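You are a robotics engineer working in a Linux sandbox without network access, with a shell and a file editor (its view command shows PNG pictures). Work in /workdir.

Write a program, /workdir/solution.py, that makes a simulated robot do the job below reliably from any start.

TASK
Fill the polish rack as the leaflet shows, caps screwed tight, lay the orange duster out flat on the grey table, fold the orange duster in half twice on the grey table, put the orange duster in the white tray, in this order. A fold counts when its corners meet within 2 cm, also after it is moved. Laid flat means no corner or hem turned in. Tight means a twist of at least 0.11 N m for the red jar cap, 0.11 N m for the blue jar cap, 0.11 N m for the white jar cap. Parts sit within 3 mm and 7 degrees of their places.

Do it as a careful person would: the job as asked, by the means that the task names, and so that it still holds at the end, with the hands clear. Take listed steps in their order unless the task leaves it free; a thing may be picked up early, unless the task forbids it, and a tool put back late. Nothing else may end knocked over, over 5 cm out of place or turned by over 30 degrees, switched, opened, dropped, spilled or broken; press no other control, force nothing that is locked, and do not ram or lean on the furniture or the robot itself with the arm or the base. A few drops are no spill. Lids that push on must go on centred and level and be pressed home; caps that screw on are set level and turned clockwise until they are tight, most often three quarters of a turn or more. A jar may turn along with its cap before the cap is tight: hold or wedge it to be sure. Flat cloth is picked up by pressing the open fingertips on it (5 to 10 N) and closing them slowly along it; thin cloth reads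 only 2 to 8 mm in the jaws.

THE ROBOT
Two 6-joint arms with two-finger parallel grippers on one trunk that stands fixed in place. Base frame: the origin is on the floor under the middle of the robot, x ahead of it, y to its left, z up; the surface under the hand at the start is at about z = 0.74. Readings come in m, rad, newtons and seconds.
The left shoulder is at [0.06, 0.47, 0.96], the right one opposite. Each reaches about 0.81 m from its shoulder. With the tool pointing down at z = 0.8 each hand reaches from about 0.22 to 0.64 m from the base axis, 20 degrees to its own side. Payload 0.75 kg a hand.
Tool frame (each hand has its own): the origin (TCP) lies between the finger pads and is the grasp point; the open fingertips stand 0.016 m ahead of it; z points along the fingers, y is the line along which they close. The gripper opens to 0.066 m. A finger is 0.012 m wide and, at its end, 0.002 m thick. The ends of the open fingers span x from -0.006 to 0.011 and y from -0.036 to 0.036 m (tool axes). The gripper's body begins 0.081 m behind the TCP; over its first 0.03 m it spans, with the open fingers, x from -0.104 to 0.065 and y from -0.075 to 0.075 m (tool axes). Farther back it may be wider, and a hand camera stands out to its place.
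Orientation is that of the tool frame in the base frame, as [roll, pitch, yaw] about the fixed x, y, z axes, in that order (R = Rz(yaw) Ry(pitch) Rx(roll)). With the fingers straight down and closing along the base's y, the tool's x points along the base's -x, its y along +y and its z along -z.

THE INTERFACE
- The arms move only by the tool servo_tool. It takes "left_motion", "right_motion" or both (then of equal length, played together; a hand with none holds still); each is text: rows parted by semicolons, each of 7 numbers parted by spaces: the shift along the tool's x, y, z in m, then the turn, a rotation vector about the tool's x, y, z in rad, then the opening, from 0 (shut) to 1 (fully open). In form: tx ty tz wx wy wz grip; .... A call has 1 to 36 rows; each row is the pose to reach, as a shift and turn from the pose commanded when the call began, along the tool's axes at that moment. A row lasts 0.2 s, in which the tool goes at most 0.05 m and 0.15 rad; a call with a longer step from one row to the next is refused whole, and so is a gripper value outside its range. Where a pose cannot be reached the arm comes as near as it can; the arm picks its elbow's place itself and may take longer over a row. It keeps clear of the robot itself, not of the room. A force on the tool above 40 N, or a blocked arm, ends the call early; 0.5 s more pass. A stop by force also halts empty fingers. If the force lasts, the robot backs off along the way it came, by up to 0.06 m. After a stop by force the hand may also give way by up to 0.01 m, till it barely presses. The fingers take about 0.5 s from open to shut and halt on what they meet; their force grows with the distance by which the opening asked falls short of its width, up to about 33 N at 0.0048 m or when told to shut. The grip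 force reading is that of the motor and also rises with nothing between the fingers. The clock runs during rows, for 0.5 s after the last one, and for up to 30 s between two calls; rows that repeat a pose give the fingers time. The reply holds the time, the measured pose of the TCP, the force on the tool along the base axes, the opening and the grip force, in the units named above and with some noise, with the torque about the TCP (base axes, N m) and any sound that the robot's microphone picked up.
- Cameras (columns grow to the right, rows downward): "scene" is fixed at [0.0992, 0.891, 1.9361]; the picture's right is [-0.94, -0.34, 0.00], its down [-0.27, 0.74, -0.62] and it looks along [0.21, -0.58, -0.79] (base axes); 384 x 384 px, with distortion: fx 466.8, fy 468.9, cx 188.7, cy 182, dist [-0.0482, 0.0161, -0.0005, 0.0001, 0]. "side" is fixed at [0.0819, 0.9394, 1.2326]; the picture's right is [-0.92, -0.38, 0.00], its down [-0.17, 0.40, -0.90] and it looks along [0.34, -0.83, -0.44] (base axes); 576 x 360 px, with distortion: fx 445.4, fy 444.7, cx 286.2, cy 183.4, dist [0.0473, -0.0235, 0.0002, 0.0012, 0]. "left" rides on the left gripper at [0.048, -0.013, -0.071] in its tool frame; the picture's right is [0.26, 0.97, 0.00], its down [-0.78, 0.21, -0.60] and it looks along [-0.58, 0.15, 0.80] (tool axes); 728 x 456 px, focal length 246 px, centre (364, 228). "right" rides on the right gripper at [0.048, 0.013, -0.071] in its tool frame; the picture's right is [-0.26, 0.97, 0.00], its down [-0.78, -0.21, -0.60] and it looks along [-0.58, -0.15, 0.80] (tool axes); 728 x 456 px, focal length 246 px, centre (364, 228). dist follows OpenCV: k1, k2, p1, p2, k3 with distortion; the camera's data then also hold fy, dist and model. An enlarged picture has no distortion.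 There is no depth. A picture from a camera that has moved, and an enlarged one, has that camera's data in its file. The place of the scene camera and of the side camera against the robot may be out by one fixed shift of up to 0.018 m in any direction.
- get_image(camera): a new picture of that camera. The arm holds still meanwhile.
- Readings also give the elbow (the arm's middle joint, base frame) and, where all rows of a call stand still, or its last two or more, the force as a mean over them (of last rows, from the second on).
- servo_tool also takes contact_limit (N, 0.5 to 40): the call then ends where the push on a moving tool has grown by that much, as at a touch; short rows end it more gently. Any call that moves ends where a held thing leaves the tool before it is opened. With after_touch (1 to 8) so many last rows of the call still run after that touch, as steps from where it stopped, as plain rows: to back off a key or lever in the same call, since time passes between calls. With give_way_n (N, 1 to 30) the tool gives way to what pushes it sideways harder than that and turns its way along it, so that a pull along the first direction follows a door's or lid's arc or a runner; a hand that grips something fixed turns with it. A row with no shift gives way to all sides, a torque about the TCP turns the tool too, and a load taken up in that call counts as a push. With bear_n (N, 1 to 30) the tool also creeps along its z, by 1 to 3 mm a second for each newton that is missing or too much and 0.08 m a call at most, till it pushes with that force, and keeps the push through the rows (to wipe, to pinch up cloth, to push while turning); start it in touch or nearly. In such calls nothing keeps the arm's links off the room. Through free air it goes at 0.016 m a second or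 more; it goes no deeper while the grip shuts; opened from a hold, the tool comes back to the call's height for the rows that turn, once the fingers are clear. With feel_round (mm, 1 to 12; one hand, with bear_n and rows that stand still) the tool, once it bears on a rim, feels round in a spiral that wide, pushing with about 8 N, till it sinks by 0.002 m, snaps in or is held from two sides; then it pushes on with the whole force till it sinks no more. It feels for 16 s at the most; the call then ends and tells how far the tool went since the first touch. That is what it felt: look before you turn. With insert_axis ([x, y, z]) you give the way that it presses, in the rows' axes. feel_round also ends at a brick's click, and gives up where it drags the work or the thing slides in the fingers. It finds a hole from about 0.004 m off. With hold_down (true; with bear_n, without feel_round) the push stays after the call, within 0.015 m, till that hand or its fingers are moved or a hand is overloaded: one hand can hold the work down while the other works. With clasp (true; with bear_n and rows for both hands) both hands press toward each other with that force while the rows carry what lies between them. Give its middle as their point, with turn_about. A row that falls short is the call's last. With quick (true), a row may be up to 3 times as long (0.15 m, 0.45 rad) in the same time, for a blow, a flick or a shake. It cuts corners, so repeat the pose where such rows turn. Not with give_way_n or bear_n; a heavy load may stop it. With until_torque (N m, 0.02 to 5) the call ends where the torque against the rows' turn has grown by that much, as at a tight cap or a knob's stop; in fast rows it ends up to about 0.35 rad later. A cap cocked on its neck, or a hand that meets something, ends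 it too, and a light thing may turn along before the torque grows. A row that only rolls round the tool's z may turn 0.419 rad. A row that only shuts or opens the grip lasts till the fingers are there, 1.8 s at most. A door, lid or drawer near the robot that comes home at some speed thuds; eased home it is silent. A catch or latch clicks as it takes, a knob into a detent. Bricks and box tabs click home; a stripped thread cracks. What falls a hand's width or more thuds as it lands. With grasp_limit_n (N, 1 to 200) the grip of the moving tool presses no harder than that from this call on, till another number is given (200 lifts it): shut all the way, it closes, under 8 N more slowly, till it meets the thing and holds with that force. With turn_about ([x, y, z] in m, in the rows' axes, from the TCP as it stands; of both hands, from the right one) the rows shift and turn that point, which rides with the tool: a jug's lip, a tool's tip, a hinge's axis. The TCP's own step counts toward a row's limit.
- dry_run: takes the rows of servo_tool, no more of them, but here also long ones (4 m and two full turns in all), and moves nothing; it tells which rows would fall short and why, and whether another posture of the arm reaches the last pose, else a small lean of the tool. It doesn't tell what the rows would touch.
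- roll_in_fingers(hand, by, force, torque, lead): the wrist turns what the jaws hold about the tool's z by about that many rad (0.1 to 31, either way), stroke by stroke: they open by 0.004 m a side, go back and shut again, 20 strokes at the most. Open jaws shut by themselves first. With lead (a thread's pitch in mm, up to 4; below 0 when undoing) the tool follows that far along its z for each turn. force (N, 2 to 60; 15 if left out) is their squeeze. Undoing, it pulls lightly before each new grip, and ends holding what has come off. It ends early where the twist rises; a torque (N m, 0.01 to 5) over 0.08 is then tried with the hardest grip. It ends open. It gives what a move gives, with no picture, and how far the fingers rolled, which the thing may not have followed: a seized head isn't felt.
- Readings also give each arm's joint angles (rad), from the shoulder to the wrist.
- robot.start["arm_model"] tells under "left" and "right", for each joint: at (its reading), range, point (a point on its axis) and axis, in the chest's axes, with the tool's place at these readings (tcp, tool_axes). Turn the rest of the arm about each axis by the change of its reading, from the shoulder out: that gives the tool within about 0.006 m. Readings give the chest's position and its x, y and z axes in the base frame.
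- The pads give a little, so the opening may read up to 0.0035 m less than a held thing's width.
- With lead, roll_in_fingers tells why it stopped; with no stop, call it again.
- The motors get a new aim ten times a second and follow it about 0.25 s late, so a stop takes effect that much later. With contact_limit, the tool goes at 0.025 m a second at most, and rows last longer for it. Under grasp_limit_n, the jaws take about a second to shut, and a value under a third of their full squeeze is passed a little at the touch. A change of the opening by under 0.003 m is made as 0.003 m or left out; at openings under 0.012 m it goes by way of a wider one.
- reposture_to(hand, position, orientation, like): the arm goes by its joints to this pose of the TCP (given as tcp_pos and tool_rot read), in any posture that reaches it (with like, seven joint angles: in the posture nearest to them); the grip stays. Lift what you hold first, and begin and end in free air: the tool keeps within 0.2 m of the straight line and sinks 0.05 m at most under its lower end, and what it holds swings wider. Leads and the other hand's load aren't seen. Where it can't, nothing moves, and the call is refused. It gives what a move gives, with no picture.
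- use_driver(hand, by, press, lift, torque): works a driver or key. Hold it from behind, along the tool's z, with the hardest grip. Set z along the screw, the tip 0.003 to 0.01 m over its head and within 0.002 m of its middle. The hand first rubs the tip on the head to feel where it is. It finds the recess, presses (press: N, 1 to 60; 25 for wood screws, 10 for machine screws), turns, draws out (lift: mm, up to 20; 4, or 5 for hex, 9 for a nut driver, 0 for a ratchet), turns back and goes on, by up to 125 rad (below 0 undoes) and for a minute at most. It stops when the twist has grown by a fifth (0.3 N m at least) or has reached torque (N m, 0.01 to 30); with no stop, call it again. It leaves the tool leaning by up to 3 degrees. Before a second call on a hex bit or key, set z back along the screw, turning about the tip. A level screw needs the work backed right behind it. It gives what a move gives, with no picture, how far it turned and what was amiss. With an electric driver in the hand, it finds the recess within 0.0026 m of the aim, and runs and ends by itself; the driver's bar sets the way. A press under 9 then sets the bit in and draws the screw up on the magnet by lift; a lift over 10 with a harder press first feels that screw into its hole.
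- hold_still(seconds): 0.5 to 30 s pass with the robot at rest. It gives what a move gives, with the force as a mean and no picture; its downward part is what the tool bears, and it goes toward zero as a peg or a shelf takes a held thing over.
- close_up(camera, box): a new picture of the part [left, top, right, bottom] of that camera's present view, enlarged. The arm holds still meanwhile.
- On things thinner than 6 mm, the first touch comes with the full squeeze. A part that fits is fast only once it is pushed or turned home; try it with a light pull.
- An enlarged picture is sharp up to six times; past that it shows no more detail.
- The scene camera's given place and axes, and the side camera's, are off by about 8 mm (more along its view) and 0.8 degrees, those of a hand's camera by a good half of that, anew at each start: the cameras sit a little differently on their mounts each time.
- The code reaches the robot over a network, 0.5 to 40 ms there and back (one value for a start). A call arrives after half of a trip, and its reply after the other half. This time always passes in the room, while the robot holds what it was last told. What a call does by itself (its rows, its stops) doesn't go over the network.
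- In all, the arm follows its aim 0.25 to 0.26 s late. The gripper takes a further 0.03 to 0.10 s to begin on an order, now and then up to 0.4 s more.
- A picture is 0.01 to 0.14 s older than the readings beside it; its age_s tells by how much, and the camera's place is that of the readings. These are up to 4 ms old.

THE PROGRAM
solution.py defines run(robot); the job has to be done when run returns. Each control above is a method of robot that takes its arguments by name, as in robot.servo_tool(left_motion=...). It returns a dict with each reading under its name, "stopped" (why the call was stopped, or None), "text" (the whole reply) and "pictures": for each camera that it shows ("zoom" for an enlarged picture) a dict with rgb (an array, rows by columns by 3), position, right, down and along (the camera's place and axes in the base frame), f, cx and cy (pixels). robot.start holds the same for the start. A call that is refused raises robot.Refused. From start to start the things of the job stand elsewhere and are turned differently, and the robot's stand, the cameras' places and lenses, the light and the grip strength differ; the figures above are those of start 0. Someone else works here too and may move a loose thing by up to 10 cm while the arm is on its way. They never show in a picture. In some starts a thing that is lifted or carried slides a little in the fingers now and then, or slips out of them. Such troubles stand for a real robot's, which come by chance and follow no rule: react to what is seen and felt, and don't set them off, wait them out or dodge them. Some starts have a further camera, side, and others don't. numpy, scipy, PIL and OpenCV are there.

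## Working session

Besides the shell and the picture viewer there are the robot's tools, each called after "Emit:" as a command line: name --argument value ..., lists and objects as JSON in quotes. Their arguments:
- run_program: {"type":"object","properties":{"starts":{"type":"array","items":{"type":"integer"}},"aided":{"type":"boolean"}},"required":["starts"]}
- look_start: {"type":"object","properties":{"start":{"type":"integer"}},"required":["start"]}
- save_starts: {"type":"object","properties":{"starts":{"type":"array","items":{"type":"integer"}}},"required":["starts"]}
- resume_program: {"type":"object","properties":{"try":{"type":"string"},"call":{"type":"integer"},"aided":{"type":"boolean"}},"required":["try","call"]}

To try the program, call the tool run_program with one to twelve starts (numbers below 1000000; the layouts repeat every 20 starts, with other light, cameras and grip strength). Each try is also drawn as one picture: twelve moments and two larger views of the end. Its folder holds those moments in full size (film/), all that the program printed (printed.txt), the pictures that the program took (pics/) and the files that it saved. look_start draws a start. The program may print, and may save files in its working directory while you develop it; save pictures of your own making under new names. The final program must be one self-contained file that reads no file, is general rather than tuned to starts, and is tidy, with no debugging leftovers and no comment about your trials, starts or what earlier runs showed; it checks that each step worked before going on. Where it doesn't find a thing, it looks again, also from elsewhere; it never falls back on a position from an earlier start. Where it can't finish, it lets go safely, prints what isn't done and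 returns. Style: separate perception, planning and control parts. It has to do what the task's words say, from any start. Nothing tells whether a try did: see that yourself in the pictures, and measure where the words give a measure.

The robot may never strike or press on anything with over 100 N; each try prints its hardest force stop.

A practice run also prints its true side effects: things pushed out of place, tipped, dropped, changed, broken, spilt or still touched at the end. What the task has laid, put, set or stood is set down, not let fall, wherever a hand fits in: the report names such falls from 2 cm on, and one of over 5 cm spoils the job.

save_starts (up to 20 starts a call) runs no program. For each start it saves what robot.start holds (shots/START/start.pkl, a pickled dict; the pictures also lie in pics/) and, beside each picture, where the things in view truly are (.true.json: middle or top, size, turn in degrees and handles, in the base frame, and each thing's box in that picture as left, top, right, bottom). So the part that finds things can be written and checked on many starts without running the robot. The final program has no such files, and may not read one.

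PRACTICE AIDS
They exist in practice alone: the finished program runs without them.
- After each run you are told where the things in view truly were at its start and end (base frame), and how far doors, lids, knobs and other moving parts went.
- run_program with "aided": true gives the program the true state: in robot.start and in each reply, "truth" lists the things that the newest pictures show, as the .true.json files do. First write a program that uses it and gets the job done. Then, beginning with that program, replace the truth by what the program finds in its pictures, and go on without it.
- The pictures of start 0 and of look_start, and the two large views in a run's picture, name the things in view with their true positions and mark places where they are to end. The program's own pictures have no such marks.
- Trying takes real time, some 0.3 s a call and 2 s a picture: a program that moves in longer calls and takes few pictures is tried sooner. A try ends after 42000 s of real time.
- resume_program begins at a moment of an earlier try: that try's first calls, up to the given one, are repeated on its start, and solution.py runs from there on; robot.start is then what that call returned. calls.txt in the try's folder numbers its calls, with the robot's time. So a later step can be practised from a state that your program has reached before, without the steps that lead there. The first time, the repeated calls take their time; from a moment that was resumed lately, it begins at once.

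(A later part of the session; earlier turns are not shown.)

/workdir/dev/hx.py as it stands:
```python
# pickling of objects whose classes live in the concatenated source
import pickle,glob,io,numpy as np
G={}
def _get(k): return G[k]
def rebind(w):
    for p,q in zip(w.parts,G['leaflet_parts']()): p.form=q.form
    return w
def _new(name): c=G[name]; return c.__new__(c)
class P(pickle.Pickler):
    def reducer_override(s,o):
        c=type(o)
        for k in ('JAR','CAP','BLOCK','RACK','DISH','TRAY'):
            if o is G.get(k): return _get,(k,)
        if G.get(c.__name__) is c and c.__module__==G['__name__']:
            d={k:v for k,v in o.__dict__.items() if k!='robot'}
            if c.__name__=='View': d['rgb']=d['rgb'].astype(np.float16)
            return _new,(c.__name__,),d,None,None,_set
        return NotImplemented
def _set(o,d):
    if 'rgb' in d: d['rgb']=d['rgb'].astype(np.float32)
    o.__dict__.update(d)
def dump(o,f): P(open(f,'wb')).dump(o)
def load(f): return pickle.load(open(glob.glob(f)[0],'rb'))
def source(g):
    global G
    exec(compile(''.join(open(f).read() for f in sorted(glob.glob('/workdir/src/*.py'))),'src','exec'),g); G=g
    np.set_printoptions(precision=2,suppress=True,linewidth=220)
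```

```bash
cd /workdir && cat src/i_ways.py src/i_hands.py; cat exp/lg.py exp/r2.py build.py
```

```text
ALONG, INNER, WIDTH2, TILT2, SHORT, ASIDE, END_Z, END_LEAN, DEPTH2 = 0.05, 0.044, 0.054, 0.12, 0.048, 0.002, 0.022, 0.6, 0.005
SKEWS, ROLL1, SPACING, WIDTH1, DEPTH1, END1, TWIST, SLANT, BIAS = (0.0, 0.0), 1, 0.105, 0.044, 0.005, 1, 0.1, 0, 0.002
PINCH_WIDTH = 0.042
SCOOP_TILT = 0.75
# The hands' way when they lay the duster down, as distance to go and height: its lower hem is dragged out first.
DRAW = [(0.275, 0.235), (0.235, 0.215), (0.19, 0.19), (0.15, 0.15), (0.11, 0.11), (0.075, 0.075), (0.04, 0.04), (0.0, 0.016)]
# The same for the duster that hangs from its middle line, with the hands' lean.
DRAW_DOUBLED = [(0.2, 0.146, 0.21), (0.16, 0.124, 0.32), (0.11, 0.096, 0.42), (0.07, 0.071, 0.56), (0.035, 0.043, 0.7), (0.0, 0.016, 0.7)]
# The way of the folded duster's crease over the tray, as distance before the tray's middle and height.
TOW = [(0.14, 0.08), (0.09, 0.085), (0.05, 0.085), (0.015, 0.075), (-0.02, 0.055), (-0.055, 0.024)]


def line_legs(front, starts):
    """Lifts the duster in one hand, then lays it down in a line that runs away from the robot."""
    (arm, start), = starts.items()
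    tip, yaw = tip_of(start), yaw_of(start)

    def over(x, z):
        place = front + [x + 0.01, arm.sense * (0.08 - 0.55 * x), z]
        return place, easy_yaw(arm, yaw, place), UPRIGHT

    return [{arm: [(at_height(tip, TABLE + z), easy_yaw(arm, yaw, tip), UPRIGHT) for z in (0.2, 0.38)] + [over(0.03, 0.38)]},
            {arm: [over(*step) for step in ((0.05, 0.3), (0.1, 0.22), (0.15, 0.14), (0.21, 0.07), (0.26, 0.035))]}]


def hem_legs(front, length, offset, starts):
    """Lifts the duster by a hem and draws the hands `length` apart, then lays it down toward the robot.

    The hands are `offset` to the left of the hem's middle.
    """
    left, right = map(tip_of, starts.values())
    span, middle = left - right, (left + right) / 2
    turn, height = wrap(np.pi / 2 - bearing(span)), 0.29 if abs(offset) < 0.01 else 0.33

    def waypoint(arm, centre, share=1.0, landing=0.0):
        yaw, toward = yaw_of(starts[arm]), arm.sense * heading(bearing(span) + share * turn)
        twist = wrap(np.pi / 2 - yaw - turn, np.pi) + 0.2 * arm.sense
        gap = norm(span) + min(1, 3 * share) * max(0, length - norm(span))
        lean = (0.35 * share + 4 * max(0, 0.21 - gap)) * toward + landing * (0.65 * heading(0.2 * arm.sense) - 0.35 * toward)
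        return centre - gap / 2 * toward, yaw + share * turn + (share + landing) / 2 * twist, lean

    end = front + [0.014, offset, 0]
    run = min(within_reach(arm, waypoint(arm, end + [0.3, 0.3 * SLANT, height])[0])[0] for arm in starts) - end[0]
    rise = end + [run, 0.3 * SLANT, height] - middle
    lift = [(middle + rise * [share ** 2, share ** 2, np.sin(share * np.pi / 2)], share) for share in np.arange(1, 8) / 7]
    draw = [(end + [x * run / 0.3, x * SLANT, z], 1, min(1, 1.15 - 4 * x)) for x, z in DRAW]
    return [{arm: [waypoint(arm, *step) for step in leg] for arm in starts} for leg in (lift, draw)]


def ridge_legs(end, starts):
    """Lifts the duster by its middle line, then lays both halves down with that line at `end`."""
    left, right = map(tip_of, starts.values())

    def waypoint(arm, x, z, lean):
        yaw = yaw_of(starts[arm])
        return end + [x, -arm.sense * norm(left - right) / 2, z], yaw + wrap(np.pi / 2 - yaw, np.pi), END1 * lean * X + 0.3 * arm.sense * Y

    def lifted(start, z, share):
        turn, middle = rot(-share * TWIST * Z), (left + right) / 2
        return at_height(middle + turn @ (tip_of(start) - middle), TABLE + z), yaw_of(start) - share * TWIST, turn @ lean_of(start)

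    return [{arm: [lifted(start, *step) for step in ((0.03, 0), (0.11, 1), (0.15, 1))]
             + [waypoint(arm, 0.2, 0.16, 0.21)] for arm, start in starts.items()},
            {arm: [waypoint(arm, *step) for step in DRAW_DOUBLED] for arm in starts}]


def end_legs(way, back, corner, onward, starts):
    """Lifts the end of the duster that lies along `way` and draws it `back`, then takes it over to the other end's corner."""
    (arm, start), = starts.items()
    tip, yaw, lean = tip_of(start), yaw_of(start), lean_of(start)
    end = at_height(corner + (ALONG + ASIDE) * np.cross(Z, onward) - SHORT * onward, TABLE + END_Z)
    turn = wrap(bearing(onward) - bearing(way))

    def waypoint(share):
        rise = 0.1 * (np.sin(np.pi * share) if share < 0.5 else 2 * np.sqrt(share * (1 - share)))
        return (1 - share) * (tip - back) + share * end + rise * Z, yaw + share * turn, (1 - share) * lean - share * END_LEAN * onward

    return [{arm: [(tip + step, yaw, lean) for step in (0.04 * Z, 0.065 * Z - 0.4 * back, 0.08 * Z - back + 0.03 * way)]},
            {arm: [waypoint(share) for share in (0.3, 0.45, 0.6, 0.7, 0.8, 0.9, 0.96)]}, {arm: [waypoint(1)]}]


def shove_legs(turn, end, starts):
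    """Turns the fingertips where they press, while they begin to slide to a point."""
    (arm, start), = starts.items()
    tip, yaw = at_height(tip_of(start), end[2]), yaw_of(start)
    return [{arm: [(tip + share ** 2 * (end - tip), yaw + turn * min(1, 1.8 * share), UPRIGHT) for share in np.arange(1, 8) / 7]}]


def tow_legs(tray, trail, starts):
    """Lifts the folded duster's crease and draws it over the tray's left wall, so that the duster never hangs."""
    (arm, start), = starts.items()
    tip, yaw = at_height(tip_of(start), TABLE), yaw_of(start)
    back = square_to(tray, Y)
    lane, turn = at_height(tray[:3, 3] + 0.005 * np.cross(Z, back), TABLE), wrap(bearing(back) - bearing(trail))
    return [{arm: [(tip + 0.04 * Z, yaw, SCOOP_TILT * trail)]
             + [(lane + y * back + z * Z, yaw + turn, SCOOP_TILT * back) for y, z in TOW if y < (tip - lane) @ back]}]


def hem_pinches(arms, spread, boxes):
    """Pairs of places on the crumpled duster that the hands can pinch, the best first.

    Each comes as the hands' options, how far apart to draw them, and how far left of the hem's middle they then are.
    """
    found = []
    for (merit, handles, length), sense in itertools.product(spread.handle_pairs()[:8], (1, -1)):
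        span = sense * (handles[0][0] - handles[1][0])
        turn, own = abs(wrap(np.pi / 2 - bearing(span))), dict(zip(arms, handles[::sense]))
        tips = {arm: inner - PINCH_WIDTH / 2 * inward for arm, (inner, inward, _) in own.items()}
        with contextlib.suppress(Setback):
            if turn < 1.8:
                options = {arm: pinch_stances(arm, *own[arm], PINCH_WIDTH, boxes + fences(arm, tips), (0, 0.15)) for arm in arms}
                cost = sum(min(cost for cost, _ in stances) for stances in options.values())
                offset = 0 if length else sense * max(0, 0.225 - norm(span)) / 2
                found.append((merit * np.exp(-0.2 * cost - 0.08 * turn), options, length, offset))
    return [plan[1:] for plan in sorted(found, key=lambda plan: -plan[0])]


# The hand as boxes in the tool's frame: the rail, the camera, the bracket, the wrist and the fingers' roots.
HAND = np.array([[[-40, -78, -125], [40, 78, -81]], [[30, -30, -110], [66, 30, -65]], [[-112, -35, -180], [-30, 35, -95]],
                 [[-45, -45, -260], [45, 45, -125]], [[-16, -55, -81], [16, 55, -30]]]) / 1000
HAND_SKIN = np.array([low + (high - low) * [a, b, c] for low, high in HAND for a in np.linspace(0, 1, 4)
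                      for b in np.linspace(0, 1, 4) for c in (0, 0.5, 1) if {0, 1} & {a, b}])
LEANS = 0.08 * np.array([[a, b, 0] for a in range(-14, 15) for b in range(-14, 15) if np.hypot(a, b) <= 14])
UPRIGHT = np.zeros(3)
STAND = (pose(), (0.35, 1.3, 0.855))


def tip_of(frame):
    return apply(frame, FINGERTIP * Z)


def yaw_of(frame):
    return bearing(-turning(frame[:3, 2], -Z) @ frame[:3, 0])


def lean_of(frame):
    """A level vector that points the way the fingers lean and is as long as the lean's angle."""
    return unit(frame[:3, 2] * [1, 1, 0]) * angle_between(frame[:3, 2], -Z)


def at_tip(tip, yaw, lean):
    """The pose with the fingertips at a point, or a stack of such poses for a stack of leans."""
    turn = Rotation.from_rotvec(np.cross(lean, Z)).as_matrix() @ downward(yaw)
    return pose(turn, tip - FINGERTIP * turn[..., 2])


def within_reach(arm, point):
    """The point, or else the nearest one that the arm can hold its fingertips at."""
    outward = (point - arm.shoulder) * [1, 1, 0]
    return point - unit(outward) * max(0, norm(outward) - np.interp(point[2], [TABLE, TABLE + 0.2, TABLE + 0.4], [0.67, 0.75, 0.71]))


def easy_yaw(arm, yaw, point):
    """The yaw nearest to the given one that leaves the wrist plenty of roll at a point."""
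    return arm.bearing_to(point) + np.clip(wrap(yaw - arm.bearing_to(point)), -1.7, 1.7)


def usable(arm, frames, boxes):
    """Which poses are in reach, with the wrist well bent and the hand clear of the robot's stand, the table and the boxes."""
    good = arm.reaches(frames, 0.08, 2.6) & (arm.solve(frames)[:, 4] > 0.3)
    skin = HAND_SKIN @ frames[good, :3, :3].swapaxes(1, 2) + frames[good, None, :3, 3]
    good[good] = (skin[..., 2].min(axis=1) > TABLE + 0.004) & (clearance(skin, [STAND, *boxes]) > 0.005)
    return good


def low_vantage(arm, target, azimuth, boxes, lowest=0.4):
    """A pose from which the camera looks at a point from one side, from as low as it can; None if there is none."""
    eye, in_sight = arm.true_mount(arm.errors)[:3, 3], sight_test(arm)
    leans = LEANS[norm(LEANS) < 0.5]
    turns = np.vstack([at_tip(Z, azimuth + np.pi + swing, leans)[:, :3, :3] for swing in (0, -0.2, 0.2)])
    turns = turns[np.argsort(turns[:, 2, 2], kind="stable")]
    for elevation, distance in itertools.product(np.arange(lowest, 0.8, 0.1), (0.21, 0.17, 0.26)):
        place = target + distance * (np.cos(elevation) * heading(azimuth) + np.sin(elevation) * Z)
        frames = pose(turns, place - turns @ eye)
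        for frame in frames[usable(arm, frames, boxes) & arm.reaches(frames) & arm.reaches(shifted(frames, 0.06 * Z))]:
            fingers = apply(frame, hand_points(FULL_OPENING))
            if (fingers[:, 2].min() > TABLE + 0.02 and clearance(fingers, boxes) > 0.012
                    and in_sight(frame, target + rectangle(0, 0, 0.04, 0.04, 0)).all()):
                return frame
    return None


def fences(arm, tips):
    """As boxes, the space that is nearer to the other hand's fingertips than to this one's."""
    spans = [(tip, at_height(tip - tips[arm], 0)) for other, tip in tips.items() if other is not arm]
    return [(pose(rot(bearing(span) * Z), at_height(tip, 0)), (norm(span) + 0.012, 2, 2)) for tip, span in spans]


def plan_way(arm, start, waypoints, obstacles):
    """The cost and joint route of the smoothest way through close waypoints, leaning as nearly as wished."""
    costs, routes, former = np.zeros(1), arm.solve(start)[None, None], np.zeros((1, 3))
    for (tip, yaw, lean), boxes in zip(waypoints, obstacles):
        extras = LEANS[norm(lean + LEANS) < 1.2]
        frames = at_tip(within_reach(arm, tip), yaw, lean + extras)
        good = usable(arm, frames, boxes)
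        if not good.any():
            return np.inf, None
        joints, extras = arm.solve(frames[good]), extras[good]
        steps = np.abs(joints[:, None, 3:] - routes[:, -1, 3:])
        totals = costs + 4 * norm(extras[:, None] - former) ** 2 + 0.5 * steps[..., 0] ** 2 + 20 * np.maximum(steps.max(axis=2) - 0.6, 0) ** 2
        costs = totals.min(axis=1) + (5 if tip[2] < TABLE + 0.05 else 1) * norm(extras) ** 2 + 4 * np.maximum(0.55 - joints[:, 4], 0) ** 2
        routes, former = np.hstack([routes[totals.argmin(axis=1)], joints[:, None]]), extras
    return costs.min(), routes[costs.argmin(), 1:]


def plan_ways(starts, ways, boxes):
    """Each arm's cost and joint route from its starting pose through its waypoints, with the hands in step and apart.

    A waypoint is a place for the fingertips, a yaw and the lean that is wished there.
    """
    table = np.array([[np.hstack(waypoint) for waypoint in [(tip_of(start), yaw_of(start), lean_of(start)), *ways[arm]]]
                      for arm, start in starts.items()])
    table[..., 3] = np.unwrap(table[..., 3])
    steps = np.diff(table, axis=1)
    counts = np.maximum(norm(steps[..., :3]) / 0.045, norm(steps[..., 3:]) / 0.3).max(axis=0).astype(int) + 1
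    progress = np.concatenate([k + np.arange(1, count + 1) / count for k, count in enumerate(counts)])
    table = interp1d(np.arange(len(counts) + 1), table, axis=1)(progress)
    tips = [dict(zip(starts, places)) for places in table[..., :3].swapaxes(0, 1)]
    return {arm: plan_way(arm, starts[arm], [(row[:3], row[3], row[4:]) for row in rows], [boxes + fences(arm, now) for now in tips])
            for arm, rows in zip(starts, table)}


def pinch_stances(arm, inner, inward, slack, width, boxes, tilts=(0.0,), motion=pose()):
    """The cost and pose of the best pinch with the hand either way round.

    One fingertip is at `inner` and the other outward of it, give or take `slack`. A tilt makes the fingers point inward.
    The hand must be able to come from above, and to make the given motion afterwards.
    """
    leans, slopes = np.array(list(itertools.product(np.arange(-0.6, 0.95, 0.1), tilts))).T
    found = {}
    for stray, half in itertools.product(np.unique(np.linspace(-slack, slack, 9)), (-np.pi / 2, np.pi / 2)):
        closing = heading(bearing(inward) + stray)
        tip, yaw = inner - width / 2 * closing, bearing(closing) + half
        frames = at_tip(tip, yaw, np.outer(leans, heading(yaw)) + np.outer(slopes, closing))
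        good = usable(arm, frames, boxes) & arm.reaches(motion @ frames) & arm.reaches(shifted(frames, 0.06 * Z))
        if good.any() and clearance([inner, inner - width * closing], boxes) > 0.014:
            costs = 0.6 * stray ** 2 + 0.5 * leans ** 2 + 2 * np.abs(slopes - tilts[0]) + 0.03 * arm.solve(frames)[:, 5] ** 2
            found.setdefault(half, []).extend(zip(costs[good], frames[good]))
    if not found:
        raise Setback(f"the {arm.side} hand cannot pinch at {np.round(inner, 2)}")
    return [min(options, key=lambda option: option[0]) for options in found.values()]


def choose_hold(options, legs_from, boxes):
    """Picks one of each arm's (cost, pose) options, counting in the legs of waypoints that the hands have to go from there."""
    best = {}
    for k in range(max(map(len, options.values()))):
        choice = {arm: own[k % len(own)] for arm, own in options.items()}
        starts = {arm: frame for arm, (_, frame) in choice.items()}
        ways = {arm: [waypoint for leg in legs_from(starts) for waypoint in leg[arm]] for arm in starts}
        for arm, (cost, _) in plan_ways(starts, ways, boxes).items():
            if choice[arm][0] + 0.2 * cost < best.get(arm, (10.0,))[0]:
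                best[arm] = choice[arm][0] + 0.2 * cost, starts[arm]
    if len(best) < len(options):
        raise Setback("no hold would let the hands go their way")
    return {arm: best[arm][1] for arm in options}


# compact logging of the whole job
import json
def start_no():
    import re; return int(re.search(r'start(\d+)',os.getcwd()).group(1))
_print=print
def print(*a,**k): _print(*a,**k) if k else say('PRINT',*a)
def I(x): return np.round(np.asarray(x)*1000).astype(int).tolist()
def fl(F): return '%s y%.0f'%(mm(F[:2,3]),dg(bearing(F[:3,0])))
def describe(T): return 'y%.0f l%.0f>%.0f'%(dg(yaw_of(T)),dg(norm(lean_of(T))),dg(bearing(T[:3,2])))
def C4(): return np.array(D.truth['orange duster']['own_corners'])
def ordered(C): c=C.mean(0); return C[[np.argmax((C-c)@d) for d in ([1,1,0],[1,-1,0],[-1,1,0],[-1,-1,0])]]
_Spread=Spread.__init__
def _init(s,views,*a,**k): _Spread(s,views,*a,**k); D.views=views
Spread.__init__=_init
for kv in globals().get('P','').split(','):
    if kv: globals()[kv.split('=')[0]]=float(kv.split('=')[1])
D.order=None; D.stage='spread'; D.rec={}
def has_truth(): return 'orange duster' in D.truth
def label():
    C=C4(); o=np.argsort(-C[:,1]); L=sorted(o[:2],key=lambda i:C[i,2]); R=sorted(o[2:],key=lambda i:C[i,2]); return [L[0],L[1],R[1],R[0]]
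def label_flat():
    C=C4(); c=C.mean(0); return [int(np.argmax((C-c)@d)) for d in ([-1,1,0],[1,1,0],[1,-1,0],[-1,-1,0])]
def true_max(): C=C4(); return 1000*norm((C[:,None]-C)[...,:2]).max()
def offs():
    C=C4()[D.order]; d=C-C[0]; t=D.truth['orange duster']; r=unit((C.mean(0)-t['centre'])*[1,1,0]); out=rot(np.pi/4*Z)@r; side=rot(-np.pi/4*Z)@r
    return 'out',I(d@out)[1:],'side',I(d@side)[1:],'z',I(d[1:,2]),'MAX',round(true_max())
def note(key,value): D.rec[key]=value
def note_truth(key):
    if has_truth(): note(key,dict(n=D.n,C=C4()[D.order].tolist(),centre=list(D.truth['orange duster']['centre'])))
def _sv(sp,w,*a,**k):
    hx.dump((D.views,C4() if has_truth() else None,w,D.stage,D.order,a),'v/%04ds.spr'%D.n); c=sp.centre; h={'spread':.2,'f1':.16}.get(D.stage,.11)
    chart_png(D.views,sp,c[:2]-h,c[:2]+h,sp.outline[0,2]); r=(D.stage,'a%.2f'%(sp.area/SIDE**2))
    if D.stage=='spread':
        if has_truth(): D.order=label_flat(); note_truth('flat')
        return r+((I(sp.spans()),) if sp.area>.93*SIDE**2 else ())
    if not has_truth(): return r+(I(sp.spans()),)
    note_truth(D.stage)
    if D.stage=='f1': C=C4()[D.order]; return r+('L',I(C[1]-C[0]),'R',I(C[2]-C[3]))
    return r+offs()
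watch('survey',lambda *a,**k:_sv(*a,**k),DusterWork)
def stage(name,tag,ck=None):
    f=getattr(DusterWork,name)
    def g(w,*a):
        D.stage=tag
        if ck: w.sp=a[0] if a else None; w.order=D.order; checkpoint('%s%d'%(ck,D.n),w)
        return f(w,*a)
    setattr(DusterWork,name,g)
_say=say
def say(*a):
    if not (a[0] in('checkpoint',) or a[-1] is None): _say(*a)
stage('spread_out','spread','sp'); stage('fold_once','f1','flat'); stage('fold_twice','f2','strip'); stage('put_away','shove','stack'); stage('tow','tow','staged')
def _pin(r,w,G,*a):
    o=[float(mm(x.opening)) for x in G]; note('pinch_'+D.stage,o); note('pose_'+D.stage,[describe(x.tool) for x in G]); return o
watch('pinch',_pin,DusterWork)
watch('slide',lambda r,w,p,f,g:(p.name,I((g-f)[:2,3]),'miss',I((r-g)[:2,3])),DusterWork)
watch('far_left_corner',lambda r,w,e:(note_truth('held'),note('target',[r[0].tolist(),r[1].tolist()]),I(r[0]-e)[:2],round(dg(bearing(r[1]))),float(mm(w.right.opening)))[2:],DusterWork)
watch('make_room',lambda r,w:(I([w.edge,w.mat[1,3]-.145]),'front',I(w.front[:2]),'dish',fl(w.homes[0]),'tray',fl(w.homes[1])),DusterWork)
_oot=DusterWork.open_on_table
def _o(w,aw,*a):
    if D.stage!='spread': note('end_'+D.stage,[(describe(x.tool),I(tip_of(x.tool)-TABLE*Z),float(mm(x.opening))) for x in aw])
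    _oot(w,aw,*a)
DusterWork.open_on_table=_o
def seat_line(w,p):
    if not D.truth: return None
    if p.form is not CAP: e=seat_error(p); return p.name[:6],e[0],round(wrap(e[1],90)),e[2]
    t=D.truth[p.name.replace('cap','jar cap')]; j=D.truth[p.pocket+' compound jar']; return p.name[:5],mm(np.subtract(t['centre'],j['centre'])),t['tilt']
_put=RackWork.put_in
def _pi(w,p):
    checkpoint('part%d'%D.n,w); _put(w,p); D.seats=getattr(D,'seats',[])+[seat_line(w,p)]
    if p is w.parts[-1]: say('SEATS',D.seats)
RackWork.put_in=_pi
class Cap(BaseException): pass
_cl=Body.call
def _capped(s,control,**kw):
    if time.time()-D.t0>60*globals().get('MINUTES',100) and D.stage=='spread' or time.time()-D.t0>60*globals().get('MINUTES',100)+600: raise Cap()
    r=_cl(s,control,**kw)
    for a in s.arms:
        q=r.get(a.side+'_joint angles')
        if q is not None and (np.abs(np.array(q)[JOINTS]-a.joints).max()>.15 or q[5]<.1): say('JOINTS',a.side,q,a.joints)
    return r
Body.call=_capped
def flush(why=''):
    note('why',str(why)); open('rec.txt','a').write(json.dumps(D.rec,default=float)+'\n'); D.rec={}
def inspect_dev(w,stack,z,plan):
    t=w.trail; o=np.cross(Z,t); c=at_height(stack.outline[np.argmax(stack.outline@(t+o))],z+.01)-.004*(t+o); V=[]
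    for phi,low in plan:
        v=w.side_view(c,bearing(t)+np.radians(phi),low)
        if v is not None: V.append((phi,v))
    hx.dump((V,C4()[D.order] if has_truth() else None,c,t,D.stage),'v/%04di.ins'%D.n); say('inspected',[(p,round(90-dg(angle_between(v.eye-c,Z)))) for p,v in V])
# no rack; the cloth sequence again and again with random settings
exec(open('/workdir/exp/lg.py').read())
MINUTES=globals().get('MINUTES',100)
RackWork.fill=lambda w:None
_tow=DusterWork.tow
def tow(w,stack):
    D.stage='shove'; inspect_dev(w,stack,TABLE,[(p,.35) for p in(-20,20,70,110)])
    _tow(w,stack)
DusterWork.tow=tow
def again(w):
    global SKEWS,TWIST,SLANT,BIAS,WIDTH1
    rng=np.random.default_rng(start_no())
    for attempt in range(40):
        SKEWS=(rng.choice([0,0,.1]),)*2; TWIST=rng.choice([0,.12,.3]); SLANT=rng.choice([0,0,.1]); BIAS=rng.choice([-.001,.002]); WIDTH1=rng.choice([.038,.046])
        note('par',[SKEWS[0],TWIST,SLANT,BIAS*1000,WIDTH1*1000]); hold=w.spread_out(attempt>0); say('par',np.round(D.rec['par'],3).tolist())
        try:
            strip=w.fold_once(hold); C=C4()[D.order]; L,R=C[1]-C[0],C[2]-C[3]
            if not(.005<L[1]<.014 and .003<R[1]<.015 and -.004<L[0]<.015 and R[0]<.015): raise Setback('skip f2')
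            stack=w.fold_twice(strip)
            if true_max()>22: raise Setback('skip staging')
            w.put_away(stack); stack=Spread(D.views,TABLE+.016); inspect_dev(w,stack,TABLE+.004,[(p,.45) for p in(-20,20,110,140)]); say('DONE',offs()); flush('done')
        except Setback as e: say('FAIL',D.stage,e); flush(e); w.let_go()
DusterWork.fold_and_put_away=again
DusterWork.put_back=lambda w:None
def main(robot):
    begin(robot)
    try: job(robot)
    except Cap: say('cap')
#!/usr/bin/env python
# usage: build.py [exp file] [NAME=value ...]   (no exp file: final build)
import sys,glob
src=''.join(open(f).read() for f in sorted(glob.glob('/workdir/src/*.py'))).rstrip('\n')+'\n'
if len(sys.argv)>1:
    src+='\n'+open('/workdir/dev/harness.py').read()+'\n'+''.join('%s=%r\n'%tuple(a.split('=',1)) for a in sys.argv[2:])+open('/workdir/exp/%s.py'%sys.argv[1]).read()
open('/workdir/solution.py','w').write(src)
compile(src,'solution.py','exec')
```

```bash
cd /workdir && sed -n 1,175p src/c_views.py; cat dev/harness.py
```

```text
# ======================================================================================
# Perception: pictures and edges
# ======================================================================================

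PICTURE = np.array([728, 456])
FOCAL = 246.0
FAINTEST_EDGE = 2.5
# Cross-sections of a finger, from its tip back: tool z, half width, thickness.
FINGER = np.array([[17, 6.5, 3], [-22, 12, 24], [-30, 13, 35], [-40, 14, 42], [-56, 16, 42]]) / 1000


def camera_pose(picture):
    axes = np.column_stack([picture["right"], picture["down"], picture["along"]])
    return pose(Rotation.from_matrix(axes).as_matrix(), picture["position"])


def zoom_box(camera, points, margin):
    """The part of a hand camera's view that holds the points, with a margin round them."""
    local = apply(inv(camera), np.atleast_2d(points))
    depth = np.maximum(local[:, 2:], 0.02)
    where, spread = FOCAL * local[:, :2] / depth, FOCAL * margin * norm(local)[:, None] / depth ** 2
    low, high = (where - spread).min(axis=0), (where + spread).max(axis=0)
    half = np.clip(np.max((high - low) / PICTURE), 1 / 6, 1) * PICTURE / 2
    middle = np.clip((PICTURE + low + high) / 2, half, PICTURE - half)
    return [int(round(value)) for value in (*(middle - half), *(middle + half))]


def pixels(image, where):
    """Interpolates an image at an array of (column, row) places."""
    flat = (where.reshape(-1, 2) - 0.5).astype(np.float32)
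    count = len(flat)
    grid = np.resize(flat, (-(-count // 1024), 1024, 2))
    values = cv2.remap(image, grid, None, cv2.INTER_LINEAR, borderMode=cv2.BORDER_CONSTANT)
    return values.reshape(-1, *image.shape[2:])[:count].reshape(*where.shape[:-1], *image.shape[2:])


def pinhole(camera, points, focal=FOCAL, centre=PICTURE / 2):
    local = apply(inv(camera), points)
    return local[..., :2] / np.maximum(local[..., 2:], 1e-3) * focal + centre


def clear_of_fingers(mount, opening, focal=FOCAL, centre=PICTURE / 2):
    """A mask of the pixels that the fingers leave clear."""
    clear = np.zeros(PICTURE[::-1], np.uint8)
    clear[2:-2, 2:-2] = 1
    for side in (-1, 1):
        sections = [[[x, side * (opening / 2 + y), z] for x in (-half, half) for y in (-0.0007, thick)]
                    for z, half, thick in FINGER]
        sections.append([[x, side * (opening / 2 + y), -0.06] for x in (0.02, 0.03) for y in (0, 0.05)])
        for a, b in zip(sections, sections[1:]):
            corners = np.clip(pinhole(mount, a + b, focal, centre), -2e4, 2e4)
            cv2.fillConvexPoly(clear, cv2.convexHull(corners.astype(np.int32)), 0)
    return clear


def line_field(colours, blur):
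    """How clearly each pixel lies on an edge, as a vector at twice the angle of the edge's normal."""
    shades = np.log(cv2.GaussianBlur(colours, (0, 0), blur / 2) + 0.08).astype(np.float32)
    slopes = (cv2.Sobel(shades, -1, 1, 0) + 1j * cv2.Sobel(shades, -1, 0, 1)) * blur
    lines = (slopes ** 2).mean(axis=2) / ((np.abs(slopes) ** 2).mean(axis=2) + 0.3)
    return cv2.GaussianBlur(np.dstack([lines.real, lines.imag]).astype(np.float32), (0, 0), blur)


def line_vectors(tangents):
    """What line_field holds at edges that run in these directions."""
    angles = 2 * bearing(tangents.T) + np.pi
    return np.column_stack([np.cos(angles), np.sin(angles)])


class View:
    """A hand camera's picture, with the camera's calibrated pose and the parts that the fingers leave clear."""

    def __init__(self, picture, arm):
        self.rgb = cv2.GaussianBlur(picture["rgb"].astype(np.float32), (0, 0), 0.8)
        self.focal, self.centre = picture["f"], np.array([picture["cx"], picture["cy"]])
        self.joints, self.opening = arm.joints, arm.opening
        self.aim = inv(arm.reported @ arm.mount) @ camera_pose(picture)
        self.locate(arm)

    def locate(self, arm):
        self.tool = arm.true_tool(self.joints, arm.errors)
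        self.camera = self.tool @ arm.true_mount(arm.errors) @ self.aim
        self.clear = clear_of_fingers(inv(self.tool) @ self.camera, self.opening, self.focal, self.centre)

    @property
    def eye(self):
        return self.camera[:3, 3]

    def project(self, points, camera=None):
        return pinhole(self.camera if camera is None else camera, points, self.focal, self.centre)

    def on_plane(self, where, z):
        flat = (np.asarray(where, float) - self.centre) / self.focal
        rays = np.concatenate([flat, np.ones_like(flat[..., :1])], axis=-1) @ self.camera[:3, :3].T
        return self.eye + rays * (z - self.eye[2]) / np.minimum(rays[..., 2:], -1e-3)

    def hide(self, points):
        """Marks what lies behind a thing as out of sight."""
        cv2.fillConvexPoly(self.clear, cv2.convexHull(np.clip(self.project(points), -2e4, 2e4).astype(np.int32)), 0)

    def sees(self, points, margin=0.0):
        """Which points are in sight, by a margin in radians."""
        size = 1 + 2 * round(margin * self.focal)
        return pixels(cv2.erode(self.clear, np.ones((size, size))) if margin else self.clear, self.project(points)) > 0

    def colours(self, points):
        return pixels(self.rgb, self.project(points))

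    def white(self):
        """The colour of the grey table, which fills much of the view, in this picture's light."""
        colours = self.rgb[::4, ::4][self.clear[::4, ::4] > 0]
        greys = colours[np.ptp(colours, axis=1) < 0.3 * colours.max(axis=1)]
        if len(greys) < 50:
            return np.full(3, 160.0)
        light = greys.sum(axis=1)
        return np.median(greys[light > 0.75 * np.percentile(light, 90)], axis=0)

    def tints(self, points):
        """Red against green, blue against green, and brightness, as logarithms relative to the table's grey."""
        logs = np.log(self.colours(points) / self.white() + 0.02)
        return logs @ np.array([[1, -1, 0], [0, -1, 1], [1 / 3] * 3]).T

    def edges_near(self, points, directions, span):
        """Seeks the strongest edge across each model point, up to `span` metres to either side.

        Returns the places found, the normals there and the edges' strengths (zero where hidden).
        """
        where = self.project(points)
        tangents = unit(self.project(points + 1e-4 * directions) - where)
        normals = np.column_stack([-tangents[:, 1], tangents[:, 0]])
        width = max(1.5, span * self.focal / norm(points.mean(axis=0) - self.eye))
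        steps = np.arange(-width - 1, width + 1.01, 0.5)
        lines = where[:, None] + steps[:, None] * normals[:, None]
        profile = sum(pixels(self.rgb, lines + k * tangents[:, None]) for k in (-1.5, 0, 1.5)) / 3
        slope = norm(profile[:, 2:] - profile[:, :-2]) * (pixels(self.clear, lines)[:, 1:-1] > 0)
        best = np.argmax(slope[:, 1:-1] * (1 - 0.3 * (steps[2:-2] / width) ** 2), axis=1) + 1
        before, peak, after = (slope[np.arange(len(best)), best + k] for k in (-1, 0, 1))
        offset = steps[best + 1] + 0.5 * np.clip((before - after) / np.minimum(2 * (before + after - 2 * peak), -1e-6), -1, 1)
        summit = (peak >= np.maximum(before, after)) & (np.minimum(before, after) > 0)
        return where + offset[:, None] * normals, normals, peak * summit


@dataclass
class Shape:
    """A rigid thing's model: convex solids, which show their outlines, and closed lines on its upper side."""
    solids: list
    lines: list
    spacing: float = 0.002

    def edges(self, eye):
        """Points and directions along the edges that show from this place in the model's frame."""
        turn, found = turning(Z, -eye), []

        def flat(points):
            rays = (points - eye) @ turn
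            return (rays[:, :2] / rays[:, 2:]).astype(np.float32)

        hulls = [solid[cv2.convexHull(flat(solid), returnPoints=False).ravel()] for solid in self.solids]
        outlines = [(hull, hulls[:k] + hulls[k + 1:]) for k, hull in enumerate(hulls)]
        outlines += [(line, [hull for hull in hulls if hull[:, 2].max() > line[0, 2] + 0.005]) for line in self.lines]
        for outline, covers in outlines:
            points, directions = along_outline(outline, self.spacing)
            for cover in map(flat, covers):
                free = [cv2.pointPolygonTest(cover, point, False) < 0 for point in flat(points).tolist()]
                points, directions = points[free], directions[free]
            found.append((points, directions))
        return [np.vstack(lists) for lists in zip(*found)]


@dataclass
class Fit:
    """A model's pose, with the share of its edges that is in view and the share of these that the pictures bear out."""
    frame: np.ndarray
    visible: float = 0.0
    matched: float = 0.0
import sys,time,os; sys.path.insert(0,'/workdir/dev')
import hx; hx.G=globals()
np.set_printoptions(precision=1,suppress=True,linewidth=220)
class D: n=0; clock=0; truth={}; t0=time.time(); f=open('out.txt','w'); reply=None; verbose=False; nv=0
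def say(*a): print('[%d %.0fs/%.0f]'%(D.n,D.clock,time.time()-D.t0),*a,file=D.f,flush=True)
def mm(x): return np.round(np.asarray(x)*1000,1)
def dg(x): return np.round(np.degrees(x),1)
def diff(A,B): return '%s %s'%(mm(A[:3,3]-B[:3,3]),dg(rotvec(A[:3,:3]@B[:3,:3].T)))
_call=Body.call
def call(s,control,**kw):
    D.n+=1; r=_call(s,control,**kw); D.clock=r.get('clock',D.clock)
    if 'left_tcp_pos' in r: D.reply=r
    for t in r.get('truth') or []: D.truth[t['name']]=t
    short=[k for k in r if 'short' in k]
    if r.get('stopped') or short or D.verbose: say('  call',control,{k:v for k,v in kw.items() if 'motion' not in k},r.get('stopped'),[(k,r[k]) for k in short])
    return r
Body.call=call
_play=Body.play
def play(s,routes,*a,**k):
    before={arm:(arm.joints.copy(),arm.lag.copy(),D.n) for arm in routes}; r=_play(s,routes,*a,**k)
    with open('moves.txt','a') as f:
        for arm,route in routes.items():
            if not r and not k.get('pressing') and D.n==before[arm][2]+1: print(int(arm.sense),*np.round(np.r_[before[arm][0],before[arm][1],route[-1],arm.joints,arm.lag,k.get('rest',0),len(route)],5),file=f)
    return r
Body.play=play
_look=Body.look
os.makedirs('v',exist_ok=True)
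def look(s,*a,**k):
    v=_look(s,*a,**k); v.n=D.n; hx.dump(v,'v/%04d.pkl'%D.n); return v
Body.look=look
def snap(body,cam='scene',at=None,rad=.25):
    """dev picture from a fixed camera"""
    p=D.cams.get(cam) or D.cams['scene']; cam=cam if cam in D.cams else 'scene'
    if at is None: r=body.call('get_image',camera=cam); im=r['pictures'][cam]['rgb']
    else:
        d=np.array(at)-p['position']; z=d@p['along']; c=np.array([p['f']*(d@p['right'])/z+p['cx'],p['f']*(d@p['down'])/z+p['cy']]); q=p['f']*rad/z; H,W=p['rgb'].shape[:2]
        try: r=body.call('close_up',camera=cam,box=[int(x) for x in (max(0,c[0]-q),max(0,c[1]-q*H/W),min(W,c[0]+q),min(H,c[1]+q*H/W))]); im=r['pictures']['zoom']['rgb']
        except Setback: return
    cv2.imwrite('v/%04d.png'%D.n,im[...,::-1])
def checkpoint(name,obj):
    hx.dump((obj,D.n,D.truth,D.cams),'ck_%s.pkl'%name); say('checkpoint',name,'at call',D.n)
def begin(robot):
    D.cams={k:v for k,v in robot.start['pictures'].items() if k in('scene','side')}
    for t in robot.start.get('truth') or []: D.truth[t['name']]=t
def restore(robot,run,name):
    obj,D.n,D.truth,D.cams=hx.load('/workdir/runs/%s*/ck_%s.pkl'%(run,name)); obj.body.robot=robot
    for a in obj.body.arms: a.friction=getattr(a,'friction',FRICTION); a.reversals=getattr(a,'reversals',np.zeros(6))
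    return obj
def watch(name,show,owner=None):
    f=getattr(owner,name) if owner else globals()[name]
    def g(*a,**k):
        try: r=f(*a,**k)
        except Setback as e: say(name,'Setback',e); raise
        say(name,show(r,*a,**k)); return r
    if owner: setattr(owner,name,g)
    else: globals()[name]=g
def cloth_truth():
    d=D.truth.get('orange duster',{}); return (mm(d.get('own_corners',0)).astype(int).tolist(),'top',d.get('top_z'),'open',d.get('lies_open'))
def chart_png(views,sp=None,lo=(.22,-.3),hi=(.75,.35),z=TABLE+.004,marks=()):
    ch=Chart(lo,hi,z,.001); im=np.zeros(ch.points.shape,np.float32)
    for v in views[::-1]: s=v.sees(ch.points); im[s]=(v.colours(ch.points)/v.white()*170)[s]
    im=np.clip(im,0,255).astype(np.uint8)
    if sp is not None: cv2.polylines(im,[ch.cells(sp.outline).astype(np.int32)],True,(0,255,0))
    for c in D.truth.get('orange duster',{}).get('own_corners',[]): cv2.circle(im,tuple(int(x) for x in ch.cells(c)),3,(0,0,255),-1)
    for c in marks: cv2.circle(im,tuple(int(x) for x in ch.cells(c)),4,(255,0,255),-1)
    cv2.imwrite('v/%04dc.png'%D.n,im.transpose(1,0,2)[::-1,::-1,::-1])
job=run
def run(robot):
    import traceback
    try: main(robot)
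    except BaseException as e: say('EXC',repr(e)[:300],[(f.name,f.lineno) for f in traceback.extract_tb(e.__traceback__) if f.name not in('g','run','call','play')][-5:])
def part_truth(name):
    return [t for k,t in D.truth.items() if k.split()[0]==name.split()[0] and ('jar' in k or 'block' in k)][0]
def seat_error(p):
    t=part_truth(p.name); r=D.truth['beech polish rack']; c=apply(inv(rack_pose(*r['centre'][:2],np.radians(r['yaw']+90))),t['centre'])
    return mm(c-[POCKET_X,POCKETS[p.pocket],RACK_FLOOR+p.form.size[2]/2]),t['yaw']-r['yaw'],t['tilt'],{k:v for k,v in t.items() if k not in('name','box','centre','size','yaw','tilt','foot_top_z')},r['centre'][:2],r['yaw']
```

```bash
cd /workdir && cat src/g_cloth.py | head -90; grep -n "40 N\|STOP\|stopped" runs/114_start56[27]/out.txt runs/114_start579/out.txt | head; for r in 562:266 567:1266 579:587; do s=${r%:*}; c=${r#*:}; awk -v c=$c '$1+0>=c-3 && $1+0<=c+1' runs/114_start$s/calls.txt | cut -c1-160; grep -n "^ *$((c/10))[0-9] " runs/114_start$s/out.txt | cut -c1-200 | head -5; done
```

```text
# ======================================================================================
# Perception: the duster
# ======================================================================================

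SIDE = 0.27
THICKNESS = 0.004
STEP = 0.002


def orangeness(colours, white):
    """Above zero for the duster's colour, below it for everything else."""
    red, green, blue = np.moveaxis(colours / white + 0.01, -1, 0)
    return np.minimum(np.log(red / green) - 0.31, np.log(green / blue) - 0.12)


def evenly_spaced(outline):
    """A closed outline, smoothed, running anticlockwise in steps of STEP."""
    if np.cross(outline, np.roll(outline, -1, axis=0))[:, 2].sum() < 0:
        outline = outline[::-1]
    outline = np.mean([np.roll(outline, shift, axis=0) for shift in range(-2, 3)], axis=0)
    way = np.r_[0, np.cumsum(norm(np.diff(outline, axis=0)))]
    return np.column_stack([np.interp(np.arange(0, way[-1] + STEP / 2, STEP), way, values) for values in outline.T])


class Spread:
    """The duster's outline, as far as all the views agree on it."""

    def __init__(self, views, z=TABLE + THICKNESS):
        self.chart = chart = Chart((0.15, -0.7), (0.85, 0.6), z, 0.0015)
        seen = np.array([view.sees(chart.points, 0.02) for view in views])
        orange = np.array([orangeness(view.colours(chart.points), view.white()) > 0 for view in views]) & seen
        mask = (orange.any(axis=0) & (orange == seen).all(axis=0)).astype(np.uint8)
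        mask = cv2.morphologyEx(cv2.morphologyEx(mask, cv2.MORPH_CLOSE, np.ones((3, 3))), cv2.MORPH_OPEN, np.ones((3, 3)))
        contours, _ = cv2.findContours(mask, cv2.RETR_EXTERNAL, cv2.CHAIN_APPROX_NONE)
        contour = max(contours, key=cv2.contourArea, default=np.zeros((1, 1, 2), np.int32))
        self.area = cv2.contourArea(contour) * chart.cell ** 2
        self.outline = evenly_spaced(chart.place(contour[:, 0]))
        self.mask = cv2.drawContours(np.zeros_like(mask), [contour], -1, 1, cv2.FILLED)
        self.centre = chart.points[self.mask > 0].mean(axis=0)
        blind = cv2.dilate((~seen.any(axis=0)).astype(np.uint8), np.ones((7, 7)))
        self.unseen = self.outline[pixels(blind, chart.cells(self.outline) + 0.5) > 0]

    def at(self, index):
        return self.outline[np.asarray(index) % len(self.outline)]

    def covers(self, point):
        """Whether a point lies well inside the outline."""
        return pixels(self.mask, self.chart.cells([point]) + 0.5)[0] > 0 and norm((self.outline - point)[:, :2]).min() > 0.016

    def angles(self, reach):
        """The outline's inner angle at each of its points, measured over `reach` steps to either side."""
        ahead, behind = (np.roll(self.outline, shift, axis=0) - self.outline for shift in (-reach, reach))
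        return (bearing(behind.T) - bearing(ahead.T)) % (2 * np.pi)

    def tips(self):
        """The outline's sharp points: their indices, and how much each looks like a corner of the duster."""
        near, middle, far = (self.angles(reach) for reach in (8, 14, 20))
        sharpness = near + middle
        sharpest = np.min([np.roll(sharpness, shift) for shift in range(-10, 11)], axis=0)
        found = np.flatnonzero((sharpness == sharpest) & (middle < 2.3))
        misfit = ((near - 1.75) / 0.5) ** 2 + ((middle - 1.65) / 0.45) ** 2 + ((far - 1.6) / 0.5) ** 2
        return found, np.exp(-misfit[found] / 2)

    def inward(self, index):
        return unit(np.cross(Z, self.at(index + 5) - self.at(index - 5)))

    def axis(self, direction):
        """The way along a side of a squarish outline that is nearest to a direction."""
        angle = np.radians(cv2.minAreaRect(self.outline[:, :2].astype(np.float32))[2])
        return heading(bearing(direction) + wrap(angle - bearing(direction), np.pi / 2))

    def corners(self):
        """The far left, far right, near left and near right corners of a squarish outline."""
        ahead = self.axis(X)
        return self.outline[[np.argmax(self.outline @ (a * ahead + b * np.cross(Z, ahead))) for a in (1, -1) for b in (1, -1)]]

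    def edge(self, point, inward):
        """Where the outline crosses the line through a point near it."""
        offsets = (self.outline - point) * [1, 1, 0]
        near = (norm(np.cross(offsets, inward)) < 0.006) & (norm(offsets) < 0.04)
        if not near.any():
            raise Setback("the duster's edge is not where it should be")
        return self.outline[near].mean(axis=0)

    def spans(self):
        """The lengths of the left, right, far and near sides, and of the diagonals."""
        far_left, far_right, near_left, near_right = self.corners()
        return norm([far_left - near_left, far_right - near_right, far_left - far_right, near_left - near_right,
                     far_left - near_right, far_right - near_left])

runs/114_start562/out.txt:29:[266 656s/1214]   call servo_tool {} stopped in row 16 (left hand): the force on the tool passed its limit at 40 N (the readings are from after the stop); the commanded pose is now the measured one []
runs/114_start562/out.txt:146:[1123 2829s/5239]   call servo_tool {'grasp_limit_n': 200} stopped in row 2 (right hand): the held thing left the tool; the commanded pose is now the measured one []
runs/114_start562/out.txt:155:[1169 2939s/5406]   call servo_tool {} stopped in row 12 (left hand): the held thing left the tool; the commanded pose is now the measured one []
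runs/114_start567/out.txt:8:[132 287s/431]   call servo_tool {} stopped in row 16 (right hand): the held thing left the tool; the commanded pose is now the measured one []
runs/114_start567/out.txt:35:[304 742s/1308]   call servo_tool {'grasp_limit_n': 200} stopped in row 3 (left hand): the held thing left the tool; the commanded pose is now the measured one []
runs/114_start567/out.txt:120:[898 2277s/4298]   call servo_tool {} stopped in row 4 (right hand): the held thing left the tool; the commanded pose is now the measured one []
runs/114_start567/out.txt:149:[1073 2720s/5066]   call servo_tool {} stopped in row 4 (left hand): the held thing left the tool; the commanded pose is now the measured one []
runs/114_start567/out.txt:152:[1087 2747s/5091]   call servo_tool {'grasp_limit_n': 200} stopped in row 3 (left hand): the held thing left the tool; the commanded pose is now the measured one []
runs/114_start567/out.txt:177:[1266 3198s/5798]   call servo_tool {} stopped in row 12 (right hand): the force on the tool passed its limit at 40 N (the readings are from after the stop); the commanded pose is now the measured one []
runs/114_start579/out.txt:31:[293 644s/1168]   call servo_tool {} stopped in row 5 (left hand): the held thing left the tool; the commanded pose is now the measured one []
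263 640.1 s servo_tool
264 646.9 s servo_tool
265 652.1 s servo_tool
266 656.1 s servo_tool
267 659.0 s servo_tool
1263 3186.9 s servo_tool
1264 3189.0 s servo_tool
1265 3194.2 s servo_tool
1266 3197.6 s servo_tool
1267 3200.3 s servo_tool
584 1359.3 s servo_tool
585 1363.2 s servo_tool
586 1368.2 s servo_tool
587 1370.8 s servo_tool
588 1373.7 s servo_tool
```

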